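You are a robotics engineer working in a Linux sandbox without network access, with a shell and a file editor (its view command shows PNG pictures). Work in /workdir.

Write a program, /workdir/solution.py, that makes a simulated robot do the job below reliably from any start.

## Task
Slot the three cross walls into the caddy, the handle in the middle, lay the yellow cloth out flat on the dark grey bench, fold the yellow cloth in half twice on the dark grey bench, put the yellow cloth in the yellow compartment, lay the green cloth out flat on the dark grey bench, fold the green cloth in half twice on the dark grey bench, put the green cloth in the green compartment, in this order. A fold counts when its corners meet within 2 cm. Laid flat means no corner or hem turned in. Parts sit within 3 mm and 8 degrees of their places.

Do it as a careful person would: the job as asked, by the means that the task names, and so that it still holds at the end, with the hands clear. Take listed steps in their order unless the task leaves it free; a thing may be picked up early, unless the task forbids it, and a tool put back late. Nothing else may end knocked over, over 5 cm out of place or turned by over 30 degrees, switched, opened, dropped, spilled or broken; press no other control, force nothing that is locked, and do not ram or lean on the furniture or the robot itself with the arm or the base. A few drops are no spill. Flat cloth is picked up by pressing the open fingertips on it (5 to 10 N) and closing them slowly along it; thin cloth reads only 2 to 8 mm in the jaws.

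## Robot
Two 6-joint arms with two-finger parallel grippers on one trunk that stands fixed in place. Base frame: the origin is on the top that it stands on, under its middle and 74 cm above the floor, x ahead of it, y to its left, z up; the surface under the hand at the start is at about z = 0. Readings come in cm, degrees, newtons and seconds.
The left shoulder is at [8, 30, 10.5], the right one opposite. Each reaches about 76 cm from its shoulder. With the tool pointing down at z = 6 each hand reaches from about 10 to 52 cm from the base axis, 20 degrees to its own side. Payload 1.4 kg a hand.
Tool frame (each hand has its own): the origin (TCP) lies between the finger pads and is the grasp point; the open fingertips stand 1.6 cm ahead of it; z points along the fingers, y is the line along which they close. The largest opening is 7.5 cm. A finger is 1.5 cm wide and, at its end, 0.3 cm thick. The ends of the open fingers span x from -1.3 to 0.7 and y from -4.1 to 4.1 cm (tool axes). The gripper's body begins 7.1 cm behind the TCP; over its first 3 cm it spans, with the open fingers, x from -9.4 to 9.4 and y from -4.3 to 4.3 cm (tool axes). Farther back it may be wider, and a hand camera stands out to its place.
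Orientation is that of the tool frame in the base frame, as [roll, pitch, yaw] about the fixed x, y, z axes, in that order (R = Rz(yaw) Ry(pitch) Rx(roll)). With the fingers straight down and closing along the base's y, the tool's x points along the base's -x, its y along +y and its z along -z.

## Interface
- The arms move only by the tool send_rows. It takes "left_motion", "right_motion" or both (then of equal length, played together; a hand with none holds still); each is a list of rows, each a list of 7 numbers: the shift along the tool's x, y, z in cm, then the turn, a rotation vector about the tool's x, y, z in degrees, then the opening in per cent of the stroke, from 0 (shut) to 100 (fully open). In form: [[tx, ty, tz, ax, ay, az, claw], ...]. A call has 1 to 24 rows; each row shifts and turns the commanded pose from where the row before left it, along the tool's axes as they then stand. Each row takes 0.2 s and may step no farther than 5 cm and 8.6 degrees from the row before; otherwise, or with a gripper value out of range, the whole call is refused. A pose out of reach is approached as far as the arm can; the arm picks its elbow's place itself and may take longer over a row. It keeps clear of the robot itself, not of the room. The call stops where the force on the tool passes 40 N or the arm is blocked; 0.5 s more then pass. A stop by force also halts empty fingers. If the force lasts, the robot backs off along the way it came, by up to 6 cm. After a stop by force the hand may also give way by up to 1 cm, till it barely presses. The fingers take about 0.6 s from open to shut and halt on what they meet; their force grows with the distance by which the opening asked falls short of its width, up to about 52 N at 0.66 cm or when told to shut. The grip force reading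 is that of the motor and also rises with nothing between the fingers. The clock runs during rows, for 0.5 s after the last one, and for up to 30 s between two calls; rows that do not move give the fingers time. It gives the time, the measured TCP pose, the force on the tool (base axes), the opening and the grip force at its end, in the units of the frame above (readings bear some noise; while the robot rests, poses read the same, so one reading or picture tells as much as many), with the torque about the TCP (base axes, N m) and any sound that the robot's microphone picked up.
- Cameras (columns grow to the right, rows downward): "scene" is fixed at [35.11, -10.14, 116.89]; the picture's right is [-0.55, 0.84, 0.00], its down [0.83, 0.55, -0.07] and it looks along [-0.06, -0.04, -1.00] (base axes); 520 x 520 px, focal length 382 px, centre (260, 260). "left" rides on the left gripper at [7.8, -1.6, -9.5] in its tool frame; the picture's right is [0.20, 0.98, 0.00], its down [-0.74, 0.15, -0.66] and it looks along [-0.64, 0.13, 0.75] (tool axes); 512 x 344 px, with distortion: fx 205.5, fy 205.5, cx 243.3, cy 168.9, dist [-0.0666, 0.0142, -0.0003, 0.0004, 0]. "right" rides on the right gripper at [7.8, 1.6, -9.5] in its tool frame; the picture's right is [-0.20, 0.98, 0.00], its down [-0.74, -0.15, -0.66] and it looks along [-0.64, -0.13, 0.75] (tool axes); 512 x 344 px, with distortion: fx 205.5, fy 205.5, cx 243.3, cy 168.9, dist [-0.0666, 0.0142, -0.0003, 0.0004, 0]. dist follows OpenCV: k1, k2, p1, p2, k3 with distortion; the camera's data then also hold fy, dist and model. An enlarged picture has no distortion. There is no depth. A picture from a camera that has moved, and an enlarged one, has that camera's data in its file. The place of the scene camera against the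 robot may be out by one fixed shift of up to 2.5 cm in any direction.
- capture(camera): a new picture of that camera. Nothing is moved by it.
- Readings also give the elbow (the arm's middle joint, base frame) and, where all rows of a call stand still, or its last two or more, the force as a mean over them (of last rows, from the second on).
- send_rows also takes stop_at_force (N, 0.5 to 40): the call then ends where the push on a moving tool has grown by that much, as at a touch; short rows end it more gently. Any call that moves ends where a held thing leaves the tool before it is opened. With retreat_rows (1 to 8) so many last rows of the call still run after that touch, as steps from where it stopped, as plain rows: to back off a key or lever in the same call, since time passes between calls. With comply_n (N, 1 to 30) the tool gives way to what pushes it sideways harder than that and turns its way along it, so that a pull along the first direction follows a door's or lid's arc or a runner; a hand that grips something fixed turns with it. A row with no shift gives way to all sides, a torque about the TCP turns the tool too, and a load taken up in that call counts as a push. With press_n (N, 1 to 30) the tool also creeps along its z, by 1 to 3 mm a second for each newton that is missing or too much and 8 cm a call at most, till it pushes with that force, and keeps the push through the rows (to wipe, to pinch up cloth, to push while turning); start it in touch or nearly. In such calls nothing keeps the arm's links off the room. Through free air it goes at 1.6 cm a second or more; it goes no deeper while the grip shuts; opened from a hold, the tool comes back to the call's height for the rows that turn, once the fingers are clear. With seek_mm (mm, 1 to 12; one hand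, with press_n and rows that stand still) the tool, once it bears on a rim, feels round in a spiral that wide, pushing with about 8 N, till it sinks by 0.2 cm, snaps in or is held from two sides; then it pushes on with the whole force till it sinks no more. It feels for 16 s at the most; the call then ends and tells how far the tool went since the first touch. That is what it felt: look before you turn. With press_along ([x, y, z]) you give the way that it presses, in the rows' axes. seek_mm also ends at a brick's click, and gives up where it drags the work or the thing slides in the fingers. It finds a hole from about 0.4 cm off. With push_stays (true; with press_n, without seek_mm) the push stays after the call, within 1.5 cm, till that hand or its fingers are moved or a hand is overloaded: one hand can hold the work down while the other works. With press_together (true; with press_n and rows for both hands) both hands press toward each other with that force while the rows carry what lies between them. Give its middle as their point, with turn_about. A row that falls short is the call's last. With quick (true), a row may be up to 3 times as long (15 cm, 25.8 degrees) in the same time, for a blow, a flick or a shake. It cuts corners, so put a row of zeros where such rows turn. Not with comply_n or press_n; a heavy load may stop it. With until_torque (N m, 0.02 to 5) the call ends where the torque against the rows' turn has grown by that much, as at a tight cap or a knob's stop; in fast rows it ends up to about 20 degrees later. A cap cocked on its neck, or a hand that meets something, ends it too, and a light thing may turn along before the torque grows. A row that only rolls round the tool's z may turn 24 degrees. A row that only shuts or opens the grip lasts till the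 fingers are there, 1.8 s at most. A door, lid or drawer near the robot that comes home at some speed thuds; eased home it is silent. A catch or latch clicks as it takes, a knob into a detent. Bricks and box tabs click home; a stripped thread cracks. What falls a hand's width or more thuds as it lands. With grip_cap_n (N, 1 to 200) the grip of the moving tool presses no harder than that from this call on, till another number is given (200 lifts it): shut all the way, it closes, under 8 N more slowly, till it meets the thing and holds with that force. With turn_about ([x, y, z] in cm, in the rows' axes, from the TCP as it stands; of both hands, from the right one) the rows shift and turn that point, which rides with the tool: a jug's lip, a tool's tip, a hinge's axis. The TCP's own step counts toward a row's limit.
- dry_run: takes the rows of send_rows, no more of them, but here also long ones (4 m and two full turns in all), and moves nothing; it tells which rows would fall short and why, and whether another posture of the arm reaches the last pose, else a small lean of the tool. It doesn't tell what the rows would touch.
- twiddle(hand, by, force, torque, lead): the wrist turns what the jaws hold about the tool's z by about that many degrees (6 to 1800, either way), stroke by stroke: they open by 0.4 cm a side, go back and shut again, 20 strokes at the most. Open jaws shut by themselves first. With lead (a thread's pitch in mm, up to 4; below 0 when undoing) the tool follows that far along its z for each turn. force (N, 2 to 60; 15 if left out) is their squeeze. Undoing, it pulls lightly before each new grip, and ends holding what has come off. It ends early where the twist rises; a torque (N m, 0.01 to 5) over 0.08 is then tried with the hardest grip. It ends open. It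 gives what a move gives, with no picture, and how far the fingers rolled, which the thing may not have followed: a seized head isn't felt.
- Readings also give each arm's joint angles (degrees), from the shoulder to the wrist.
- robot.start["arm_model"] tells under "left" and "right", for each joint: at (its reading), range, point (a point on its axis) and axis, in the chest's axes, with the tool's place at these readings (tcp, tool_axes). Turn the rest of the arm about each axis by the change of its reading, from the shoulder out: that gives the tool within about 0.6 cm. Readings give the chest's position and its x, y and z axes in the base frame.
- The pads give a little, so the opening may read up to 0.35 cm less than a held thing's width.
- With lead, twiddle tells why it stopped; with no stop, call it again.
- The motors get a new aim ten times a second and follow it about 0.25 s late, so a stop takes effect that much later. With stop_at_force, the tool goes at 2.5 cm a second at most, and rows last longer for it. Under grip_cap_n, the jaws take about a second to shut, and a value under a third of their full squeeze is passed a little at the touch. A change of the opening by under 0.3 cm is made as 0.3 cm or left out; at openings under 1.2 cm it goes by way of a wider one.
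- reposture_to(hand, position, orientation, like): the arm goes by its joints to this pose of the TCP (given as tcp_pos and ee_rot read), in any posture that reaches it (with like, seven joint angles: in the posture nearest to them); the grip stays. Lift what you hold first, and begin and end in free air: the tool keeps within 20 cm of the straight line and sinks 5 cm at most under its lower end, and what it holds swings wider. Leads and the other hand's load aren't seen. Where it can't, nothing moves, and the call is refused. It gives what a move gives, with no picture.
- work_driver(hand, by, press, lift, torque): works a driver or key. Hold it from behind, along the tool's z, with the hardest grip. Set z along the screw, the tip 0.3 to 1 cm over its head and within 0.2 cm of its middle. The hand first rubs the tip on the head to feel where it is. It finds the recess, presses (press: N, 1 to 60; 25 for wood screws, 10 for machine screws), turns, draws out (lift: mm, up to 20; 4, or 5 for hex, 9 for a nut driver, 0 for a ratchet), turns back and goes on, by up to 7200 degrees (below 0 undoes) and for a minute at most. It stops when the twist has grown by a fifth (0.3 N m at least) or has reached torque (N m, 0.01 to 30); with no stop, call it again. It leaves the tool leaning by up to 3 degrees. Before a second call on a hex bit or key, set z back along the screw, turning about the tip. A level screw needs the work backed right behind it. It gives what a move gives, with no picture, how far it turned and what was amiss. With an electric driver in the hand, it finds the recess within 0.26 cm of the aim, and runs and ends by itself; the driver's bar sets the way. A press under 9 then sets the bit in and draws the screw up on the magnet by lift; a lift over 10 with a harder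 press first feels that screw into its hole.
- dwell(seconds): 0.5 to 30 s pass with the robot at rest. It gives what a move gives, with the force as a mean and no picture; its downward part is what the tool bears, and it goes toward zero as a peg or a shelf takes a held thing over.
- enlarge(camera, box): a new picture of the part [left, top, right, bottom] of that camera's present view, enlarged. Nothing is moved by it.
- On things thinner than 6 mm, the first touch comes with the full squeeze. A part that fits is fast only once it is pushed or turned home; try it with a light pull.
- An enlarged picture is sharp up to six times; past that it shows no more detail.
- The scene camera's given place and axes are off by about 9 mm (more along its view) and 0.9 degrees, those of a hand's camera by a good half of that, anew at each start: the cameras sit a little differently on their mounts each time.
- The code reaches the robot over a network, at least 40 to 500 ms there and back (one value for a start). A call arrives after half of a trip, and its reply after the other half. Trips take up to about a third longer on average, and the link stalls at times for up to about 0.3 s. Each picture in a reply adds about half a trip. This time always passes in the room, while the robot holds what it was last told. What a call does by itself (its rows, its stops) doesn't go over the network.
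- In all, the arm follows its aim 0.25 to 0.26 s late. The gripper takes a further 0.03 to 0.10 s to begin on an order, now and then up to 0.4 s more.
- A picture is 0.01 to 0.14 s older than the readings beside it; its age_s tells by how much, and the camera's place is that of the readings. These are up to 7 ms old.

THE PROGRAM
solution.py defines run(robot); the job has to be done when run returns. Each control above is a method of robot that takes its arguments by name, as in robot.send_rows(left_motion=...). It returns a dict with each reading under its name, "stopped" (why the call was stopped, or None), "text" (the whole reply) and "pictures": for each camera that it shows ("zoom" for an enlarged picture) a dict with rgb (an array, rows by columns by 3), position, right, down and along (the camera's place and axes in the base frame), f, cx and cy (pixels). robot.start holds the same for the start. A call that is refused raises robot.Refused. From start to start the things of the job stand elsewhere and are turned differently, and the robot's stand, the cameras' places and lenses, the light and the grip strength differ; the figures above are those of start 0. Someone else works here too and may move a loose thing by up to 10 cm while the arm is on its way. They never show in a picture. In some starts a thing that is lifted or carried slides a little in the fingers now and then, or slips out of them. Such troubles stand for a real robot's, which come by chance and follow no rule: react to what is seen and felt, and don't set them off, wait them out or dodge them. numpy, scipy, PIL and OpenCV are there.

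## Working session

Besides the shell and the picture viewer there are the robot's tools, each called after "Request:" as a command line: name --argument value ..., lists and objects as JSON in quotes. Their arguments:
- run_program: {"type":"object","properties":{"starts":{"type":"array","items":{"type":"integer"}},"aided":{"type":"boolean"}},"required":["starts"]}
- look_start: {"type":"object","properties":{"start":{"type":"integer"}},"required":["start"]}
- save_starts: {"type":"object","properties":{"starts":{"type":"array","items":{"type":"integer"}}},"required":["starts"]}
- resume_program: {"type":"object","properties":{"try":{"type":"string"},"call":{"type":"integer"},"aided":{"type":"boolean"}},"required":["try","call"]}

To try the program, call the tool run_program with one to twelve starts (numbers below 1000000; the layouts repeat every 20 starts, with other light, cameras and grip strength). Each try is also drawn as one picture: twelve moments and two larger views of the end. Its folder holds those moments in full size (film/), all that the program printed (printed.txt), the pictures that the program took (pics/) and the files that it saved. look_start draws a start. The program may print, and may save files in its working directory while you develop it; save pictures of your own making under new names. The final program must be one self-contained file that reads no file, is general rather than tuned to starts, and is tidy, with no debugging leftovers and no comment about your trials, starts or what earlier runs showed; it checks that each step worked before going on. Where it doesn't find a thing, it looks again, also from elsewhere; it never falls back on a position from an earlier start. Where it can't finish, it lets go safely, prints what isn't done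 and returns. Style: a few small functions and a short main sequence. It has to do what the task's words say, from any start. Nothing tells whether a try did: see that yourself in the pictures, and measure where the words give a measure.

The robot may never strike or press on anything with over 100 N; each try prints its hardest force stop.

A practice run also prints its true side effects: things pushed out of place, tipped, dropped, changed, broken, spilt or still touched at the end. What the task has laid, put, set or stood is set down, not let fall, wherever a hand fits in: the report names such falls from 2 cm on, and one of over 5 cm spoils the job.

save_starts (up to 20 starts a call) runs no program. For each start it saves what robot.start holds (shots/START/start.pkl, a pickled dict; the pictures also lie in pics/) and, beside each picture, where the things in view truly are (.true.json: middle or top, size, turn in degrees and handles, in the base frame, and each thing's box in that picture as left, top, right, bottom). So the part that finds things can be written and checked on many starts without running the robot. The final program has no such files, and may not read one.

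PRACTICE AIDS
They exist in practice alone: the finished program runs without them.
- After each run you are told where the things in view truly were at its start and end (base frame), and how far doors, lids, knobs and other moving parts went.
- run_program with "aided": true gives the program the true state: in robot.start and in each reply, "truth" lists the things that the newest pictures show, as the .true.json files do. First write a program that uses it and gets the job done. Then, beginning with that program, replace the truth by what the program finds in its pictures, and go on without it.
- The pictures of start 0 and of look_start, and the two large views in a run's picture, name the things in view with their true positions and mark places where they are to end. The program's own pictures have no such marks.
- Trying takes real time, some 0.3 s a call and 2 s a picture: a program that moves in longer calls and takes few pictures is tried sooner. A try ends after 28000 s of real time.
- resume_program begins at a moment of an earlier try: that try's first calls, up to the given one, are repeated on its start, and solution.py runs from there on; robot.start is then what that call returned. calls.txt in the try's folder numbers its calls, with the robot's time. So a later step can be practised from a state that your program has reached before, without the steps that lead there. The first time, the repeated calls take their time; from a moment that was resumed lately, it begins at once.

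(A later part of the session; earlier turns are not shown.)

View /workdir/v/m.png

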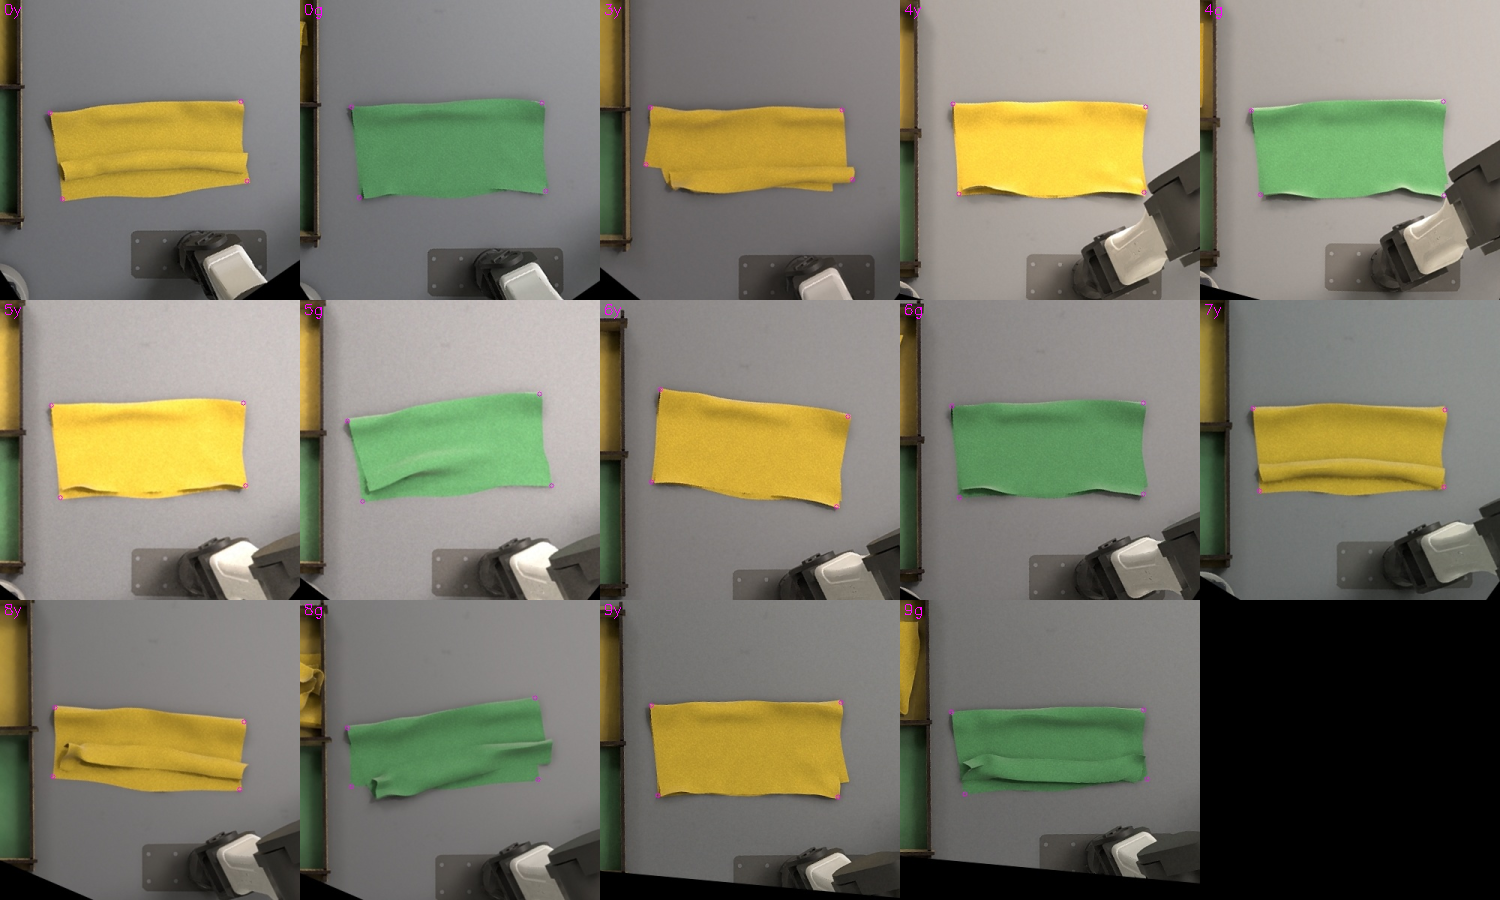

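```bash
cd /workdir && ls && wc -l src/* && cat src/h_cloth.py
```

```text
__pycache__
an.py
an2.py
an3.py
an4.py
calfit.pkl
dev.py
e1.py
e10.py
e11.py
e12.py
e13.py
e14.py
e15.py
e16.py
e17.py
e18.py
e19.py
e2.py
e20.py
e21.py
e3.py
e4.py
e5.py
e6.py
e7.py
e8.py
e9.py
ed.py
geo.py
kin.py
last.sh
lg.sh
lib.py
lib0.py
mk.sh
mock.py
mockc.py
mockr.py
mont.py
old
pics
pics.py
runs
sh.sh
shots
solution.py
src
start0
t1.py
t10.py
t11.py
t12.py
t13.py
t14.py
t15.py
t16.py
t17.py
t18.py
t19.py
t2.py
t20.py
t21.py
t22.py
t23.py
t24.py
t25.py
t3.py
t4.py
t5.py
t6.py
t7.py
t8.py
t9.py
v
x_lib.py
   98 src/a_head.py
  213 src/b_arm.py
   99 src/c_view.py
  231 src/d_fit.py
   67 src/e_calibrate.py
   77 src/f_cell.py
  197 src/g_walls.py
  308 src/h_cloth.py
   89 src/z_dev.py
 1379 total


# ---------------------------------------------------------------- seeing the cloths

SIDE, CELL = 28.2, .2
DIAGONALS = np.array([[1, 1, 0], [-1, 1, 0], [-1, -1, 0], [1, -1, 0.]])


class Patch(Placed):
    """A cloth's outline, with the rectangle round it, whose x lies within 45 degrees of `toward`."""

    def __init__(self, points, toward):
        self.points, self.area = points, len(points) * CELL ** 2
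        middle, _, angle = cv2.minAreaRect(np.float32(points[:, :2]))
        self.angle = toward + wrap(angle - toward, 90)
        self.origin, self.axes = at(middle), turn(self.angle * UP)
        local = (points - self.origin) @ self.axes
        self.size = np.ptp(local, axis=0)[:2] + CELL
        reach = local @ DIAGONALS.T
        self.corners = np.array([points[r > r.max() - CELL].mean(0) for r in reach.T]) + CELL / 2 * DIAGONALS @ self.axes.T


def cloth_patch(cell, view, colour, toward):
    """The largest patch of this colour on the bench, or None."""
    grid = ground_grid((-25, -102), (62, 2), CELL, .15)
    mask = view.sample(grid, tints(view)[colour]) > .5
    for body in (cell.caddy, cell.rest):
        mask &= ~within((grid - body.origin) @ body.axes, *(body.high.max(0)[:2] + 1.2)).astype(bool)
    labels, count = ndimage.label(ndimage.binary_opening(mask, iterations=2))
    sizes = np.bincount(labels.ravel(), minlength=2)[1:]
    if sizes.max() * CELL ** 2 < 40:
        return None
    return Patch(at([0, 0], -.15) + grid[ndimage.binary_fill_holes(labels == 1 + sizes.argmax())], toward)


def see_cloth(cell, colour, expected, toward=0.):
    """The cloth from above, with the arms out of the way of the place where it is expected."""
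    for _ in range(3):
        if expected[1] < -42:
            cell.stand_aside(right=35, radius=36)
        else:
            cell.stand_aside()
        around = expected + 24 * DIAGONALS
        view = cell.overhead(None if expected[1] < -42 else around)
        patch = cloth_patch(cell, view, colour, toward) or cloth_patch(cell, cell.overhead(), colour, toward)
        if patch is None:
            expected = at([30, -85 - expected[1]])
        elif (patch.origin[1] < -42) == (expected[1] < -42):
            note(f'  see {colour} at {patch.origin[:2]} {patch.angle:.1f} size {patch.size} area {patch.area:.0f} {true_cloth(cell, colour, patch)}')  # dev
            keep_patch(view, patch)  # dev
            return patch
        else:
            expected = patch.origin
    raise Trouble(f'the {colour} cloth was not found')


def sight_hem(cell, view, colour, corner, outward, inward, inset):
    """The point of the hem at `inset` from this corner, as a hand's picture shows it; if it does not, as expected."""
    expected = corner + inset * inward
    grid = ground_grid(np.minimum(corner, expected) - 3.5, np.maximum(corner, expected) + 3.5, .1, .2)
    labels, _ = ndimage.label(ndimage.binary_opening(view.sample(grid, tints(view)[colour]) > .5))
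    points = grid[labels == 1 + np.argmax(np.bincount(labels.ravel(), minlength=2)[1:])] * [1, 1, 0]
    if len(points) < 100:
        return expected
    reach = points @ unit(outward - inward)
    tip = points[reach > reach.max() - .15].mean(0)
    band = points[abs((points - tip) @ inward - inset) < .5]
    found = tip + inset * inward + max((band - tip) @ outward, default=9) * outward
    ring = np.array([p + .5 * heading(a) for p in (tip, found) for a in range(0, 360, 45)])
    hidden = any((body.cast(view.origin, ring - view.origin)[0] < 1).any() for body in (cell.caddy, *cell.screens()))
    im = view.rgb.copy(); [cv2.circle(im, tuple(int(x) for x in view.pixels(p + .2 * UP)), 3, (255, 0, 255), 1) for p in (tip, found)]; keep_image(im, 's')  # dev
    note(f'   hem {(found - expected)[:2]} hidden {hidden}')  # dev
    return expected if hidden or dist(found, expected) > 2.5 or not view.holds(view.pixels(ring)).all() else found


# ---------------------------------------------------------------- handling the cloths

PRESS, DEPTH, HELD = 8., 3.8, .1


def least_lean(arm, stops):
    """The least lean at which the hand reaches all stops (point, yaw), or None."""
    return next((lean for lean in range(5, 31) if all(arm.margin(p, tool(yaw, lean)) > 4 for p, yaw in stops)), 30)


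def bear(arms, force):
    """Let the hands, which touch the bench, bear straight down with this force."""
    rows = {arm: [] for arm in arms}
    for arm in arms:
        for arm.push in np.linspace(arm.push, force, 5)[1:]:
            rows[arm] += arm.rows([(*arm.aim, arm.opening)])
    send(rows)


def press(spots):
    """Bring open fingertips down on the bench at a pose for each arm, till both fingers of each hand bear."""
    drive({arm: [raised(pose, 1.5)] for arm, pose in spots.items()}, step=2)
    settle(*spots, within=.15, tries=2)
    drive({arm: [pose] for arm, pose in spots.items()}, step=.5)
    for arm in spots: log(arm, 'touch')  # dev
    bear(spots, PRESS)
    rolls, last = dict.fromkeys(spots, 1.2), dict.fromkeys(spots, 0.)
    for _ in range(6):
        plans = {}
        for arm in spots:
            (tip, axes), axis = arm.aim, unit(np.cross(UP, arm.aim[1][:, 1]))
            moment, lack = arm.read('moment') @ axis, PRESS - arm.read('wrist_force')[2]
            log(arm, f'level {moment:.2f} push {arm.push:.1f}')  # dev
            roll = np.sign(moment) * (abs(moment) > .016 * arm.opening and rolls[arm] > .4)
            rolls[arm] /= 2 if roll * last[arm] < 0 else 1
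            if roll or lack > 2.5:
                arm.push = min(arm.push + np.clip(lack / 3, 0, 1.5), 1.6 * PRESS)
                plans[arm], last[arm] = [(tip - .03 * UP, turn(roll * rolls[arm] * axis) @ axes)], roll or last[arm]
        if not plans:
            break
        drive(plans)


def pinch(spots, way, opening):
    """Pin the cloth with one finger of each hand, and sweep its edge up with the other, which comes along `way`."""
    press(spots)
    tr('pressed', DEV['F'], spots)  # dev
    shut = {arm: (tip + (opening / 2 - .05) * way, axes) for arm, (tip, axes) in spots.items()}
    try:
        drive({arm: [(at(pose[0], arm.aim[0][2]), None, 1.3)] for arm, pose in shut.items()}, grip=.35)
    except Slipped:
        pass
    for arm in spots:
        arm.opening = 0
    for _ in range(2):
        with contextlib.suppress(Slipped):
            send({arm: [[0] * 7] for arm in spots})
            break
    for arm in spots: log(arm, 'pinched')  # dev
    held = {arm: (at(arm.pose[0], tip[2]), axes) for arm, (tip, axes) in spots.items()}
    bear(spots, 0)
    return held


def haul(plans, **how):
    """Move hands that hold cloth; layers that settle in the fingers stop the robot, which then goes on."""
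    for _ in range(4):
        try:
            drive(plans, **how)
            plans = dict.fromkeys(plans, [])
        except Slipped:
            arm, stops = next(iter(plans.items()))
            nearest = int(np.argmin([np.linalg.norm(stop[0] - arm.aim[0]) for stop in stops]))
            plans = {arm: stops[nearest:] for arm, stops in plans.items()}
        if min(arm.width for arm in plans) < HELD:
            break
        if not any(plans.values()):
            return
    raise Slipped('the cloth is not in the fingers')


def fold_place(cell):
    return at([cell.right.base[0] + 24.7, cell.caddy.origin[1] - 14 - SIDE / 2])


def trail(patch, grip, path):
    """How far a cloth turns that is drawn along `path` by the point `grip`, given from its middle."""
    turned = 0.
    for step in np.diff(path, axis=0):
        turned += np.degrees(np.cross(turn(turned * UP) @ grip, step)[2] / (patch.size @ patch.size / 14 + grip @ grip))
    return turned


def slide(cell, patch, goal, angle):
    """Draw the cloth to the goal by a fingertip, pressed on where that turns it to `angle` on the way."""
    arm, way, found = cell.right, unit(goal - patch.origin), []
    for x, y, quarter in itertools.product(np.linspace(-11, 11, 23), np.linspace(-11, 11, 23), (-90, 0, 90)):
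        grip, by = patch.axes @ [x, y, 0], wrap(angle - patch.angle, 90) + quarter
        path = np.linspace(patch.origin + grip, goal + turn(by * UP) @ grip, 10)
        if grip @ way > 3 and abs(by) < 60 and all(19 < dist(p, arm.base) < 58 for p in path):
            found.append((abs(trail(patch, grip, path) - by) + abs(by) / 5 - grip @ way, len(found), path, by))
    if not found:
        raise Trouble('the cloth is out of reach')
    _, _, path, by = min(found)
    note(f' slide {patch.origin} -> {goal} by {by:.0f} cost {min(found)[0]:.0f} path {path[0]} {path[-1]}')  # dev
    yaw = bearing(path.mean(0) - arm.base)
    poses = [arm.reaching(p, arm.attitude(p, tool(yaw + turned))) for p, turned in zip(path, np.linspace(-by / 2, by / 2, 10))]
    arm.move(*arm.route(*raised(poses[0], 2), 9, 0))
    arm.move(poses[0], step=.8)
    bear([arm], 4)
    log(arm, 'on')  # dev
    arm.move(*poses[1:], step=1.8)
    log(arm, 'slid')  # dev
    bear([arm], 0)
    arm.move((at(arm.pose[0], 6),), step=2)


def lay_flat(cell, colour):
    """Bring the cloth, flat and square, to where both hands reach it."""
    goal, expected = fold_place(cell), at([25, -62])
    for _ in range(5):
        patch = see_cloth(cell, colour, expected)
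        if dist(patch.origin, goal) < 1.5 and -4 < patch.angle < 8:
            return patch
        expected = goal if patch.origin[0] > goal[0] - 6 else at([goal[0], patch.origin[1] + 4])
        (slide if dist(patch.origin, goal) > 6 else swivel)(cell, patch, expected, 2)
    raise Trouble(f'the {colour} cloth could not be laid flat')


def swivel(cell, patch, goal, angle):
    """Turn a cloth to this angle and bring it to the goal, under two pressed fingertips."""
    arm, by = cell.right, angle - patch.angle
    yaw = patch.angle + 90 * (patch.size[0] > 1.4 * patch.size[1])
    yaw += 180 * round((bearing(patch.origin - arm.base) - by / 2 - yaw) / 180)
    arm.move(*arm.route(patch.origin + 3 * UP, tool(yaw), 9, STROKE))
    press({arm: (patch.origin + .1 * UP, tool(yaw))})
    (start, axes), more = arm.aim, by * 1.04
    arm.move((at([(start[0] + goal[0]) / 2, min(start[1], goal[1])], start[2]), turn(.8 * more * UP) @ axes),
             (at(goal, start[2]), turn(more * UP) @ axes), step=1.2, spin=3)
    log(arm, f'swivelled {by:.0f}')  # dev
    bear([arm], 0)
    arm.move((goal + 6 * UP,), step=2)


def arc(start, end, part):
    """The pose of a hand at this part of its way over from one pose to another."""
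    run = end[0] - start[0]
    point = start[0] + run * (1 - np.cos(np.pi * part)) / 2 + .42 * np.linalg.norm(run) * np.sin(np.pi * part) * UP
    return point, turn(part * turn_of(end[1] @ start[1].T)) @ start[1]


def fold(cell, colour, patch, stances):
    """Take the far hem, carry it over and lay it on the near one. A stance is an inset, a yaw and a first and last lean."""
    way, opening, arms, par = -patch.axes[:, 0], DEPTH + .7, list(stances), DEV['par']
    inward = {arm: -arm.side * patch.axes[:, 1] for arm in arms}
    far, near = dict(zip(cell.arms, patch.corners[[0, 3]])), dict(zip(cell.arms, patch.corners[[1, 2]]))
    axes, last = ({arm: tool(patch.angle + stance[1], stance[k]) for arm, stance in stances.items()} for k in (2, 3))

    def hem(arm, corner, outward):
        return sight_hem(cell, look(arm), colour, corner, outward, inward[arm], stances[arm][0]) + stances[arm][2] / 90 * UP

    drive({arm: arm.route(*arm.reaching(far[arm] - 2.5 * inward[arm] + 8 * UP, arm.attitude(far[arm], axes[arm])), 10, opening) for arm in arms})
    drive({arm: [arm.reaching(far[arm] + (stances[arm][0] - 1.3) * inward[arm] + 5.5 * UP, arm.attitude(far[arm], axes[arm]))] for arm in arms})
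    starts = {arm: hem(arm, far[arm], -way) for arm in arms}
    F = DEV['F'] = (patch.origin, patch.angle); tr('before', F); note('  stances', list(stances.values()))  # dev
    held = pinch({arm: (starts[arm] + (DEPTH - opening / 2) * way, axes[arm]) for arm in arms}, way, opening)
    tr('pinched', F, arms)  # dev

    def landing(hems):
        ends = {arm: hems[arm] - (DEPTH + .4) * way + par['low'] * UP for arm in arms}
        if len(arms) > 1:
            spread = (dist(*ends.values()) - dist(*[pose[0] for pose in held.values()])) / 2
            ends = {arm: end + spread * inward[arm] * (1 if patch.size[1] > 20 else 1 + arm.side) for arm, end in ends.items()}
        return {arm: (end, turn(par['tilt'] * np.cross(UP, way)) @ last[arm]) for arm, end in ends.items()}

    near = {arm: corner - way for arm, corner in near.items()}
    ends = landing({arm: near[arm] + stances[arm][0] * inward[arm] for arm in arms})
    haul({arm: [arc(held[arm], ends[arm], part) for part in (.14, .28, .4, .5, .6, .74)] for arm in arms}, step=1.2)
    ends = landing({arm: hem(arm, near[arm], way) for arm in arms})
    tr('over', F)  # dev
    haul({arm: [arc(held[arm], ends[arm], part) for part in (.87, 1)] for arm in arms}, step=1.)
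    tr('down', F, arms)  # dev
    ends = {arm: end[0] - par['low'] * UP for arm, end in ends.items()}
    drive({arm: [(ends[arm] - par['back'] * (opening / 2 - .1) * way + max(par['low'], 1) * UP, last[arm], opening)] for arm in arms}, grip=par['grip'])
    tr('opened', F, arms)  # dev
    drive({arm: [(ends[arm] + 2.5 * way + 1.2 * UP,), (ends[arm] + 4.2 * way + .6 * UP, None, 1.5)] for arm in arms}, step=.6, grip=.7)
    tr('swept', F)  # dev
    drive({arm: [(ends[arm] + 4.2 * way - .1 * UP,)] for arm in arms}, step=.3)
    bear(arms, 4)
    for arm in arms: log(arm, 'stroked')  # dev
    bear(arms, 0)
    drive({arm: [(arm.aim[0] + 5 * UP,), (ends[arm] - 6 * way - 3 * inward[arm] + 11 * UP,)] for arm in arms}, step=2)
    patch = see_cloth(cell, colour, patch.origin)
    tr('done', F)  # dev
    return patch


def fold_once(cell, colour, patch):
    lean = least_lean(cell.left, [(patch.corners[0] + patch.axes @ [-1.5, -1.3, 2], patch.angle - 90)])
    return fold(cell, colour, patch, {cell.left: (DEV['par']['inset'], -90, lean + 2, 10), cell.right: (DEV['par']['inset'], -90, 5, 5)})


def fold_twice(cell, colour, patch):
    place = at([cell.right.base[0] + 26, cell.caddy.origin[1] - 22.5])
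    for _ in range(3):
        swivel(cell, patch, place, 90 * (patch.size[1] > patch.size[0]))
        patch = see_cloth(cell, colour, place)
        if abs(patch.angle) < 8 and dist(patch.origin, place) < 2:
            break
    inset = DEV['par']['inset']
    return fold(cell, colour, patch, {cell.right: (inset, 90, 5, 5)} if inset > 3 else {cell.left: (1., -90, 28, 28), cell.right: (inset, 90, 32, 32)})


def put_in(cell, colour, patch):
    """Turn the cloth's fold toward its compartment, and draw it in by that over the side of the caddy."""
    arm, middle = cell.right, cell.caddy.point((1 if colour == 'yellow' else -1) * PITCH / 2, 0, 0)
    yaw = wrap(bearing(cell.caddy.axes[:, 0]), 180)
    way = heading(yaw + 90)
    place = np.maximum(middle - 22.5 * way, [arm.base[0] + 12.5, -99, 0])
    swivel(cell, patch, place, yaw + 90)
    patch = see_cloth(cell, colour, place, yaw + 90)
    back, opening = -patch.axes[:, 0], DEPTH + 1.7
    spot = patch.corners[[0, 3]].mean(0) + (DEPTH + .2 - opening / 2) * back + .1 * UP, tool(patch.angle - 90)
    arm.move(*arm.route(*raised(spot, 3), 10, opening))
    F = DEV['F'] = (patch.origin, patch.angle); tr('before', F)  # dev
    tip, axes = pinch({arm: spot}, back, opening)[arm]
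    tr('pinched', F, [arm])  # dev
    haul({arm: [(tip + 2 * UP, axes), *[(middle + along * way + height * UP, turn(-tilt * heading(yaw)) @ tool(yaw))
                                        for along, height, tilt in ((-14, 6.5, 10), (-5, 6.5, 10), (0, 4, 5), (3.6, 2.3, 0))]]}, step=1.2, spin=4)
    tr('laid', (middle, yaw + 90), [arm])  # dev
    arm.move((middle + 4.3 * way + 3 * UP, None, 3), grip=.8)
    arm.move((arm.aim[0] + 9 * UP,), step=1.5)
    cell.stand_aside(); keep_image(cell.overhead(cell.caddy.corners()).rgb, 'e'); tr('done', (middle, yaw + 90))  # dev
```

```bash
cd /workdir && cat src/a_head.py src/b_arm.py src/c_view.py src/z_dev.py e20.py mk.sh
```

```text
"""Slot the cross walls into the caddy, then fold both cloths twice and put each in its compartment.

Lengths are in cm and angles in degrees, in the robot's base frame.
"""
import contextlib
import copy
import itertools

import cv2
import numpy as np
from scipy import ndimage, optimize
from scipy.spatial.transform import Rotation

X, Y, UP = np.eye(3)


class Trouble(Exception):
    """A step that cannot be done or did not work."""


class Stopped(Trouble):
    """A move that the robot cut short."""


class Lost(Trouble):
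    """A thing that is not where it was thought to be."""


class Slipped(Stopped):
    """A held thing left the fingers."""


def unit(v):
    return np.asarray(v, float) / max(np.linalg.norm(v), 1e-9)


def heading(deg):
    return np.array([np.cos(np.radians(deg)), np.sin(np.radians(deg)), 0.])


def bearing(v):
    return np.degrees(np.arctan2(v[1], v[0]))


def wrap(deg, period=360):
    return (deg + period / 2) % period - period / 2


def at(p, z=0.):
    return np.array([p[0], p[1], z], float)


def dist(p, q):
    return float(np.hypot(p[0] - q[0], p[1] - q[1]))


def turn(vector):
    return Rotation.from_rotvec(vector, degrees=True).as_matrix()


def turn_of(matrix):
    return Rotation.from_matrix(matrix).as_rotvec(degrees=True)


def tool(yaw, lean=0.):
    """Tool axes with the fingers leaning by `lean` toward `yaw`, the camera behind them."""
    c, s = np.cos(np.radians(lean)), np.sin(np.radians(lean))
    ahead = heading(yaw)
    return np.column_stack([-c * ahead - s * UP, np.cross(UP, ahead), s * ahead - c * UP])


ORIGIN = np.zeros(3), np.eye(3)


def carried(pose, start, end):
    """Where a pose (point, axes) gets to when it rides along from pose `start` to pose `end`."""
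    twist = end[1] @ start[1].T
    return end[0] + twist @ (pose[0] - start[0]), twist @ pose[1]


def raised(pose, by):
    return pose[0] + by * UP, pose[1]


class Placed:
    """Something with an `origin` and `axes`."""

    @property
    def pose(self):
        return self.origin, self.axes

    def placed(self, origin, axes):
        other = copy.copy(self)
        other.origin, other.axes = np.array(origin, float), axes
        return other

    def carried(self, start, end):
        return self.placed(*carried(self.pose, start, end))


# ---------------------------------------------------------------- arms

LINKS = np.array([26.4, 25.22, 7.4])
SHOULDER, HAND, HAND_OFFSET, TIP, STROKE, ELBOW_BEND = 2., 16.63, 4.4, 1.6, 7.5, 13.77
JOINT_LOW = np.array([-145, -88, ELBOW_BEND, -88, -88, -118])
JOINT_HIGH = np.array([145, 118, 175, 88, 88, 118])
GIVE = np.array([.41, .41, .41, 3.3, 3.3, 3.3])  # degrees that a joint yields to 1 N cm per degree
SAG = np.array([[0, 0, 0], [.13, .08, .03], [0, .06, .02], [0, 0, .25], [0, 0, 0], [0, 0, 0]])


def link_angles(q):
    return np.radians([q[1], q[1] + q[2] - ELBOW_BEND, q[1] + q[2] + q[3]])


def forward(base, q):
    """The fingertip point and tool axes at these joint angles."""
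    angles = link_angles(q)
    wrist = base + (SHOULDER + LINKS @ np.sin(angles)) * heading(q[0]) + LINKS @ np.cos(angles) * UP
    axes = turn(q[0] * UP) @ Rotation.from_euler('YXZ', [q[1] + q[2] + q[3], -q[4], q[5]], degrees=True).as_matrix()
    return wrist + axes @ [HAND_OFFSET, 0, HAND + TIP], axes


def inverse(base, tip, axes):
    """The joint angles for a pose; a point too far away gives a straight elbow."""
    upper, fore, link = LINKS
    z, wrist = axes[:, 2], tip - axes @ [HAND_OFFSET, 0, HAND + TIP] - base
    out = unit(at(wrist))
    pitch = np.arctan2(z @ out, z[2]) % (2 * np.pi)
    a, b = wrist @ out - SHOULDER - link * np.sin(pitch), wrist[2] - link * np.cos(pitch)
    elbow = np.arccos(np.clip((a * a + b * b - upper ** 2 - fore ** 2) / (2 * upper * fore), -1, 1))
    shoulder = np.arctan2(a, b) - np.arctan2(fore * np.sin(elbow), upper + fore * np.cos(elbow))
    x = np.cos(pitch) * out - np.sin(pitch) * UP
    q = np.degrees([np.arctan2(out[1], out[0]), shoulder, elbow, pitch - shoulder - elbow,
                    np.arcsin(z[1] * out[0] - z[0] * out[1]), np.arctan2(-axes[:, 1] @ x, axes[:, 0] @ x)])
    return q + [0, 0, ELBOW_BEND, -ELBOW_BEND, 0, 0]


def trailing(q, side):
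    """How far each joint stays behind its command: by its load, and by its friction in the way it turns."""
    reach = LINKS @ np.sin(link_angles(q))
    return (np.array([.12 * side, -.13 - .006 * reach, -.04, 0, .007 * q[4], .14 * side]),
            np.array([.33, .1 + .029 * reach, .92, .95, .95, .82]))


class Arm:
    """One arm. A pose is (fingertip point, tool axes) as it truly is, once `error` has been measured."""

    def __init__(self, robot, name):
        self.robot, self.name, self.reply = robot, name, robot.start
        self.side = 1 if name == 'left' else -1
        self.base = np.array([6., 30. * self.side, 10.5])
        self.error = np.zeros(15)  # joint offsets, shift of the base, shift and turn of the camera
        self.opening, self.push = self.width, 0.  # push: the force with which it is to bear down
        self.eye = View(robot.start['pictures'][name]).carried(self.reading, ORIGIN)
        self.anchor()

    def read(self, what):
        return np.array(self.reply[f'{self.name}_{what}'])

    @property
    def width(self):
        return float(self.read('gripper_width'))

    @property
    def reading(self):
        axes = Rotation.from_euler('xyz', self.read('ee_rot'), degrees=True).as_matrix()
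        return self.read('tcp_pos') + TIP * axes[:, 2], axes

    @property
    def pose(self):
        return self.true(self.reading)

    def true(self, reading):
        q = inverse(self.base, *reading)
        return forward(self.base + self.error[6:9], q + self.error[:6] + SAG @ np.sin(link_angles(q)))

    def joints(self, tip, axes):
        """What the joints read at a true pose."""
        q = inverse(self.base + self.error[6:9], tip, axes)
        return q - self.error[:6] - SAG @ np.sin(link_angles(q))

    def margin(self, tip, axes):
        """Degrees left to the nearest joint limit."""
        q = self.joints(tip, axes)
        return min((q - JOINT_LOW).min(), (JOINT_HIGH - q).min(), q[2] - ELBOW_BEND - 10)

    def anchor(self):
        """Make the commanded pose a known one: the present pose."""
        tip, axes = self.command = self.reading
        self.aim, self.lead, self.push = self.pose, np.zeros(6), 0.
        try:
            self.reply = self.robot.reposture_to(
                hand=self.name, position=(tip - TIP * axes[:, 2]).tolist(),
                orientation=Rotation.from_matrix(axes).as_euler('xyz', degrees=True).tolist())
        except self.robot.Refused:
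            pass

    def attitude(self, tip, axes):
        """The tool's lean outward, lean sideways and roll, as seen from the arm's base."""
        local = turn([0, -180, 0]) @ turn(-bearing(tip - self.base) * UP) @ axes
        return Rotation.from_matrix(local).as_euler('YXZ', degrees=True) * [-1, 1, 1]

    def reaching(self, tip, attitude):
        """The pose with this attitude, leant farther out and rolled back where the joints need it."""
        out, side, roll = attitude
        while out < 80:
            axes = turn(bearing(tip - self.base) * UP) @ Rotation.from_euler(
                'YXZ', [180 - out, side, roll], degrees=True).as_matrix()
            q = self.joints(tip, axes)
            if abs(q[5]) > JOINT_HIGH[5] - 2 and abs(roll) > 1:
                roll -= np.sign(roll)
            elif q[3] > JOINT_HIGH[3] - 2 or q[2] < ELBOW_BEND + 12:
                out += .5
            elif self.margin(tip, axes) > 1.9:
                return tip, axes
            else:
                break
        raise Trouble(f'the {self.name} hand cannot reach {tip.round(1)}')

    def between(self, start, end, count):
        """Poses and openings along the straight line between two stops."""
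        a, b = self.attitude(*start[:2]), self.attitude(*end[:2])
        return [(*self.reaching(start[0] + t * (end[0] - start[0]), a + t * (b - a)), start[2] + t * (end[2] - start[2]))
                for t in np.arange(1, count + 1) / count]

    def row(self, q):
        """The row that takes the commanded pose to these joint readings."""
        (p, a), (r, b) = self.command, forward(self.base, np.clip(q, JOINT_LOW + .5, JOINT_HIGH - .5))
        self.command = r, b
        shift = a.T @ (r - TIP * b[:, 2] - p + TIP * a[:, 2])
        return [*shift.tolist(), *turn_of(a.T @ b).tolist(), float(np.clip(100 * self.opening / STROKE, 0, 100))]

    def rows(self, poses):
        """Rows through the poses; each joint is led by its dead band in the way it turns."""
        rows, last = [], self.joints(*self.aim)
        for tip, axes, self.opening in poses:
            q = self.joints(tip, axes)
            load, band = trailing(q, self.side)
            self.lead = self.lead + np.clip(np.clip(self.lead + 8 * (q - last), -band, band) - self.lead, -1, 1)
            rise = np.array([forward(self.base, q + step)[0][2] - forward(self.base, q - step)[0][2] for step in np.eye(6) / 2])
            rows.append(self.row(q + load + self.lead - self.push * GIVE * rise))
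            last, self.aim = q, (tip, axes)
        return rows

    def move(self, *stops, **how):
        drive({self: stops}, **how)

    def route(self, tip, axes, height, opening=None):
        """Stops that lead up to `height`, round the arm's base and down to the pose."""
        start = self.aim[0]
        ends = np.array([[dist(p, self.base), bearing(p - self.base), *self.attitude(p, a)]
                         for p, a in (self.aim, (tip, axes))])
        stops = [(at(start, max(start[2], height)),)]
        for t in np.linspace(0, 1, max(4, int(np.ptp(ends[:, 1]) / 20)))[1:]:
            radius, angle, *attitude = ends[0] + t * (ends[1] - ends[0])
            z = max(height, start[2] + t * (tip[2] - start[2]))
            stops.append((*self.reaching(at(self.base + radius * heading(angle), z), attitude), opening))
        return stops + [(tip, axes)]


def send(rows, **options):
    """Play rows for one arm or both; a stop leaves the commanded pose unknown, so it is set anew."""
    arms = list(rows)
    for i in range(0, len(rows[arms[0]]), 24):
        reply = arms[0].robot.send_rows(**{a.name + '_motion': rows[a][i:i + 24] for a in arms}, **options)
        for arm in arms:
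            arm.reply = reply
        if reply['stopped'] or 'out of reach' in reply['text']:
            for arm in arms:
                arm.opening = rows[arm][i][6] * STROKE / 100
                arm.anchor()
            why = str(reply['stopped'] or 'a pose was out of reach')
            raise (Slipped if 'left the tool' in why else Stopped)(why)


def drive(plans, step=3.4, spin=6., grip=2.5, **options):
    """Move arms together through stops (tip, axes, opening); None keeps what was before."""
    paths = {arm: [(*arm.aim, arm.opening)] for arm in plans}
    for stops in itertools.zip_longest(*plans.values(), fillvalue=()):
        ends = {arm: tuple(old if new is None else new for old, new in zip(paths[arm][-1], (*stop, None, None, None)))
                for arm, stop in zip(plans, stops)}
        count = 1
        while True:
            legs = {arm: arm.between(paths[arm][-1], ends[arm], count) for arm in plans}
            need = max(max(np.linalg.norm(b[0] - a[0]) / step, np.linalg.norm(turn_of(a[1].T @ b[1])) / spin,
                           abs(b[2] - a[2]) / grip)
                       for arm in plans for a, b in zip(paths[arm][-1:] + legs[arm], legs[arm]))
            if need <= 1.001 or count > 150:
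                break
            count = int(np.ceil(count * need - .001))
        for arm in plans:
            paths[arm] += legs[arm]
    send({arm: arm.rows(paths[arm][1:]) for arm in plans}, **options)


def settle(*arms, within=.15, tries=3):
    """Work the arms, in free air, up to the poses they were aimed at."""
    for _ in range(tries):
        rows = {}
        for arm in arms:
            off, twist = arm.aim[0] - arm.pose[0], turn_of(arm.aim[1] @ arm.pose[1].T)
            if np.linalg.norm(off) < within and np.linalg.norm(twist) < 4 * within:
                continue
            goal, now, start = arm.joints(*arm.aim), arm.joints(*arm.pose), inverse(arm.base, *arm.command)
            load, band = trailing(goal, arm.side)
            lag, way = start - now - load, np.sign(goal - now)
            arm.lead = np.where(abs(goal - now) > .12, way * np.clip(way * lag, band, 2.2 * band), .5 * lag)
            rows[arm] = [arm.row(start + t * (goal + load + arm.lead - start)) for t in (.5, 1, 1)]
        if not rows:
            return
        send(rows)


# ---------------------------------------------------------------- cameras


class View(Placed):
    """A picture and its camera."""

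    def __init__(self, picture):
        self.rgb = np.ascontiguousarray(picture['rgb'], np.uint8)
        self.origin = np.array(picture['position'], float)
        self.axes = Rotation.from_matrix(np.column_stack([picture[k] for k in ('right', 'down', 'along')])).as_matrix()
        self.focal = np.array([picture['f'], picture.get('fy', picture['f'])], float)
        self.centre = np.array([picture['cx'], picture['cy']], float) - .5
        self.lens = np.array(picture.get('dist', np.zeros(5)), float)
        self.size = np.array(self.rgb.shape[1::-1])

    def bend(self, q):
        """Lens distortion of normalised picture points."""
        k1, k2, p1, p2, k3 = self.lens
        x, y = q[..., 0], q[..., 1]
        r = np.minimum(x * x + y * y, 4)
        return np.stack([x * k + 2 * p1 * x * y + p2 * (r + 2 * x * x), y * k + p1 * (r + 2 * y * y) + 2 * p2 * x * y], -1)

    def pixels(self, points):
        local = (np.asarray(points) - self.origin) @ self.axes
        return self.centre + self.focal * self.bend(local[..., :2] / np.maximum(local[..., 2:], 1e-3))

    def rays(self, pixels):
        goal = q = (np.asarray(pixels) - self.centre) / self.focal
        for _ in range(12):
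            q = q + goal - self.bend(q)
        return np.concatenate([q, np.ones_like(q[..., :1])], -1) @ self.axes.T

    def ground(self, pixels, z=0.):
        rays = self.rays(pixels)
        return self.origin + rays * (z - self.origin[2]) / rays[..., 2:]

    def holds(self, pixels, border=1):
        return ((pixels >= border) & (pixels <= self.size - 1 - border)).all(-1)

    def sample(self, points, image=None):
        """The colours (or the values of `image`) seen at a two-dimensional array of points."""
        pixels = np.clip(self.pixels(points), -9, 9999).astype(np.float32)
        return cv2.remap(self.rgb if image is None else image, pixels[..., 0], pixels[..., 1], cv2.INTER_LINEAR)


def true_eye(arm):
    """The hand's camera as it truly sits on the tool."""
    return arm.eye.carried(ORIGIN, (arm.error[9:12], turn(arm.error[12:])))


def reading_of(arm, view):
    """What the arm read when its camera took this picture."""
    return carried(ORIGIN, arm.eye.pose, view.pose)


def mounted(arm, view):
    """A hand camera's picture, with the camera where it truly was."""
    return view.placed(*true_eye(arm).carried(ORIGIN, arm.true(reading_of(arm, view))).pose)


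def capture(robot, camera):
    return View(robot.capture(camera=camera)['pictures'][camera])


def enlarge(robot, camera, view, points):
    """A new picture of the part of `view` that holds the points."""
    pixels = view.pixels(points).reshape(-1, 2)
    half = np.clip((np.ptp(pixels, axis=0) / view.size).max() / 2, 1 / 12, 1 / 2) * view.size
    middle = np.clip((pixels.min(0) + pixels.max(0)) / 2, half, view.size - half)
    box = [int(round(v)) for v in (*(middle - half), *(middle + half))]
    return View(robot.enlarge(camera=camera, box=box)['pictures']['zoom'])


def look(arm, points=None):
    """A new picture from the hand, enlarged round the points."""
    if points is None:
        return mounted(arm, capture(arm.robot, arm.name))
    eye = true_eye(arm).carried(ORIGIN, arm.pose)
    return enlarge(arm.robot, arm.name, eye, points).carried(arm.eye.carried(ORIGIN, arm.reading).pose, eye.pose)


def viewpoint(arm, points, merit, leans=(10, 25, 40), clear=0.):
    """A pose on the arm's own side from which its camera shows the points, along a line of sight of high `merit`."""
    middle, found = points.mean(0), []
    for radius, angle, height in itertools.product(range(20, 51, 5), range(-110, 111, 10), (11, 18)):
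        tip = at(arm.base + radius * heading(angle), height)
        if tip[1] * arm.side < 11 or dist(tip, (0, 0)) < 22 or min(dist(tip, p) for p in points) < clear:
            continue
        for lean, skew in itertools.product(leans, (-50, -25, 0, 25, 50)):
            pose = tip, tool(bearing(middle - tip) + skew, lean)
            view = arm.eye.carried(ORIGIN, pose)
            pixels, way = view.pixels(points), middle - view.origin
            shown = view.holds(pixels, 10) & (pixels[:, 1] < np.clip(abs(pixels[:, 0] - view.centre[0]) + 90, 125, 230))
            if dist(view.origin, arm.base) > 13:
                found.append((shown.mean() + merit(unit(way)) - np.linalg.norm(way) / 100, len(found), pose))
    return next(pose for _, _, pose in sorted(found, reverse=True) if arm.margin(*pose) > 6)
import time, pickle, builtins, traceback
np.set_printoptions(precision=2, suppress=True, linewidth=200)
T0=time.time(); DEV={'n':0,'truth':{},'t':0,'calls':0}
def note(*a): builtins.print(*a,file=open('log.txt','a'))
def A(*v): return np.array(v,float)
class Spy:
    def __init__(s,robot): s.r=robot; s.start=robot.start; s.Refused=robot.Refused; s.see(robot.start)
    def see(s,r):
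        if r.get('truth') is not None and r.get('pictures'): DEV['truth']=r['truth']
        DEV['t']=r.get('t',DEV['t'])
    def __getattr__(s,k):
        def f(**kw):
            DEV['calls']+=1
            r=getattr(s.r,k)(**kw); s.see(r)
            if r.get('stopped'): note('   STOP',DEV['calls'],str(r['stopped'])[:150])
            if 'out of reach' in r.get('text',''): note('   TEXT',DEV['calls'],[l[:500] for l in r['text'].split('\n') if 'reach' in l])
            return r
        return f
def log(a,what=''):
    p,R=a.pose
    note(f"  {what} {a.name[0]} t={DEV['t']} c={DEV['calls']} real={time.time()-T0:.0f} tip={p} d={p-a.aim[0]} dR={turn_of(R@a.aim[1].T).round(1)} F={a.read('wrist_force')} w={a.width}")
def things(name): return [t for t in DEV['truth'] if t['name']==name]
def true_wall(cell,goal):
    W=things('end wall')+things('handle wall'); C=things('cloth caddy')
    if not W or not C: return None
    w=min(W,key=lambda t:dist(t['centre'],goal.origin)); c=C[0]; R=turn(wrap(c['yaw']-90,180)*UP)
    d=(A(*w['centre'])-at(c['centre']))@R; d[0]=wrap(d[0],PITCH); d[2]-=.5+w['size'][2]/2
    return f"{d} yaw {wrap(w['yaw']-c['yaw'],180):.0f} tilt {w['tilt']} z {w['foot_top_z']} caddy {c['centre'][:2]} {c['yaw']}"
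def keep_image(im,tag=''):
    DEV['n']+=1; cv2.imwrite(f"k{DEV['n']:03d}_{DEV['calls']}{tag}.jpg",np.ascontiguousarray(im[...,::-1]))
def keep(v,bodies,others=()):
    im=v.rgb.copy()
    for b in bodies:
        for u in outline(v,b,list(others),.4)[1]:
            x,y=u.round().astype(int); im[y,x]=(255,0,255)
    keep_image(im)
def safe(f,*a,**k):
    try: return f(*a,**k)
    except Trouble as e: note('   TROUBLE',e)
def true_cloth(cell,colour,patch=None):
    T=things(colour+' cloth'); C=things('cloth caddy') or [DEV.get('cad')]
    if not T: return 'unseen'
    c=DEV['cad']=C[0]; t=T[0]
    P=np.array([carried((A(*p),np.eye(3)),(at(c['centre']),turn(wrap(c['yaw']-90,180)*UP)),cell.caddy.pose)[0] for p in t['own_corners']])
    D=sorted(np.linalg.norm(a-b) for a,b in itertools.combinations(P,2))
    s=f"TRUE open {t['lies_open']} top {t['top_z']} d {A(*D).round(1)} corners {' '.join(str(p.round(1)) for p in P)}"
    if patch is not None and D[0]>20: s+=f" err {A(*[min(dist(p,q) for p in P) for q in patch.corners]).round(1)}"
    return s
def keep_patch(v,patch):
    g=ground_grid(patch.origin-22,patch.origin+22,.11)[::-1,::-1]; im=v.sample(g)
    for c in patch.corners: cv2.circle(im,tuple(int(x) for x in ((g[0,0]-c)[1::-1]/.11)),3,(255,0,255),1)
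    keep_image(im,'c')
class _P(pickle.Pickler):
    def persistent_id(s,o):
        if isinstance(o,type) and globals().get(o.__name__) is o: return o.__name__
        if isinstance(o,Spy): return 'ROBOT'
def _new(c): return c.__new__(c)
class _P2(_P):
    def reducer_override(s,o):
        if not isinstance(o,type) and globals().get(type(o).__name__) is type(o): return (object.__new__,(type(o),),o.__dict__)
        return NotImplemented
def mark(cell,name,**extra):
    note(f"## {name} call {DEV['calls']+DEV.get('base',0)} t={DEV['t']}")
    with open(f'cp_{name}.pkl','wb') as f: _P2(f).dump((cell,extra,DEV['calls']+DEV.get('base',0),DEV.get('cad')))
def restore(robot,run,name):
    spy=Spy(robot)
    class U(pickle.Unpickler):
        def persistent_load(s,k): return spy if k=='ROBOT' else globals()[k]
    import glob
    cell,extra,DEV['base'],DEV['cad']=U(open(f'/workdir/runs/{run}/cp_{name}.pkl','rb')).load()
    for a in cell.arms: a.__dict__.setdefault('push',0.)
    DEV["cell"]=cell; return cell,extra
def true_corners(cell,colour):
    T=things(colour+' cloth'); C=things('cloth caddy') or [DEV.get('cad')]
    if not T: return None
    c=DEV['cad']=C[0]
    return np.array([carried((A(*p),np.eye(3)),(at(c['centre']),turn(wrap(c['yaw']-90,180)*UP)),cell.caddy.pose)[0] for p in T[0]['own_corners']])
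def tr(tag,frame,arms=()):
    import json
    cell=DEV['cell']; colour=DEV['colour']
    for a in arms: keep_image(look(a).rgb,tag[:2]+a.name[0])
    if not things(colour+' cloth'): cell.overhead()
    P=true_corners(cell,colour)
    if P is None: return note('  ',tag,'unseen')
    T=turn(frame[1]*UP); P=(P-at(frame[0]))@T
    D=sorted(np.linalg.norm(a-b) for a,b in itertools.combinations(P,2))
    note(f"   {tag:8s} w {A(*[a.width for a in cell.arms])} d {A(*D).round(1)} P {' '.join(str(p.round(1)) for p in P)}")
    d=dict(tag=tag,stage=DEV.get('stage'),colour=colour,par=DEV.get('par'),n=DEV['n'],P=P,tips=[(a.pose[0]-at(frame[0]))@T for a in cell.arms],w=[a.width for a in cell.arms],top=things(colour+' cloth')[0]['top_z'])
    open('rec.jsonl','a').write(json.dumps(d,default=lambda o:np.round(o,2).tolist())+'\n')
def run(robot):
    cell=DEV['cell']=Cell(Spy(robot))
    rng=np.random.default_rng(int(robot.start['pictures']['scene']['rgb'].astype(int).sum()))
    pick=lambda *v: v[rng.integers(len(v))]
    try:
        survey(cell); cell.find_rest()
        for index in (0,1,-1): mark(cell,f'wall{index}'); slot_wall(cell,index)
        cell.home=cell.rest.pose; mark(cell,'rest')
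        move_rest(cell,A(-10.5,-39,0))
        for colour in ('yellow','green'):
            DEV['colour']=colour; mark(cell,colour); p=None
            for stage,f in (('flat',lay_flat),('once',fold_once),('twice',fold_twice),('in',put_in)):
                DEV['par']=dict(low=pick(.8,.8,1.8),tilt=pick(0,-12),back=pick(1,1,0),grip=pick(.6,2.5),inset=pick(1.5,2.5) if stage=='once' else pick(2.4,5,7)); note('PAR',stage,DEV['par'])
                DEV['stage']=stage; p=f(cell,colour,*([p] if p else [])); mark(cell,colour+stage,p=p)
        move_rest(cell,at(cell.home[0]),[bearing(cell.home[1][:,0])]); cell.stand_aside()
    except Exception: note(traceback.format_exc())
cd /workdir; cat src/[a-y]_*.py src/z_dev.py $1 > solution.py
```

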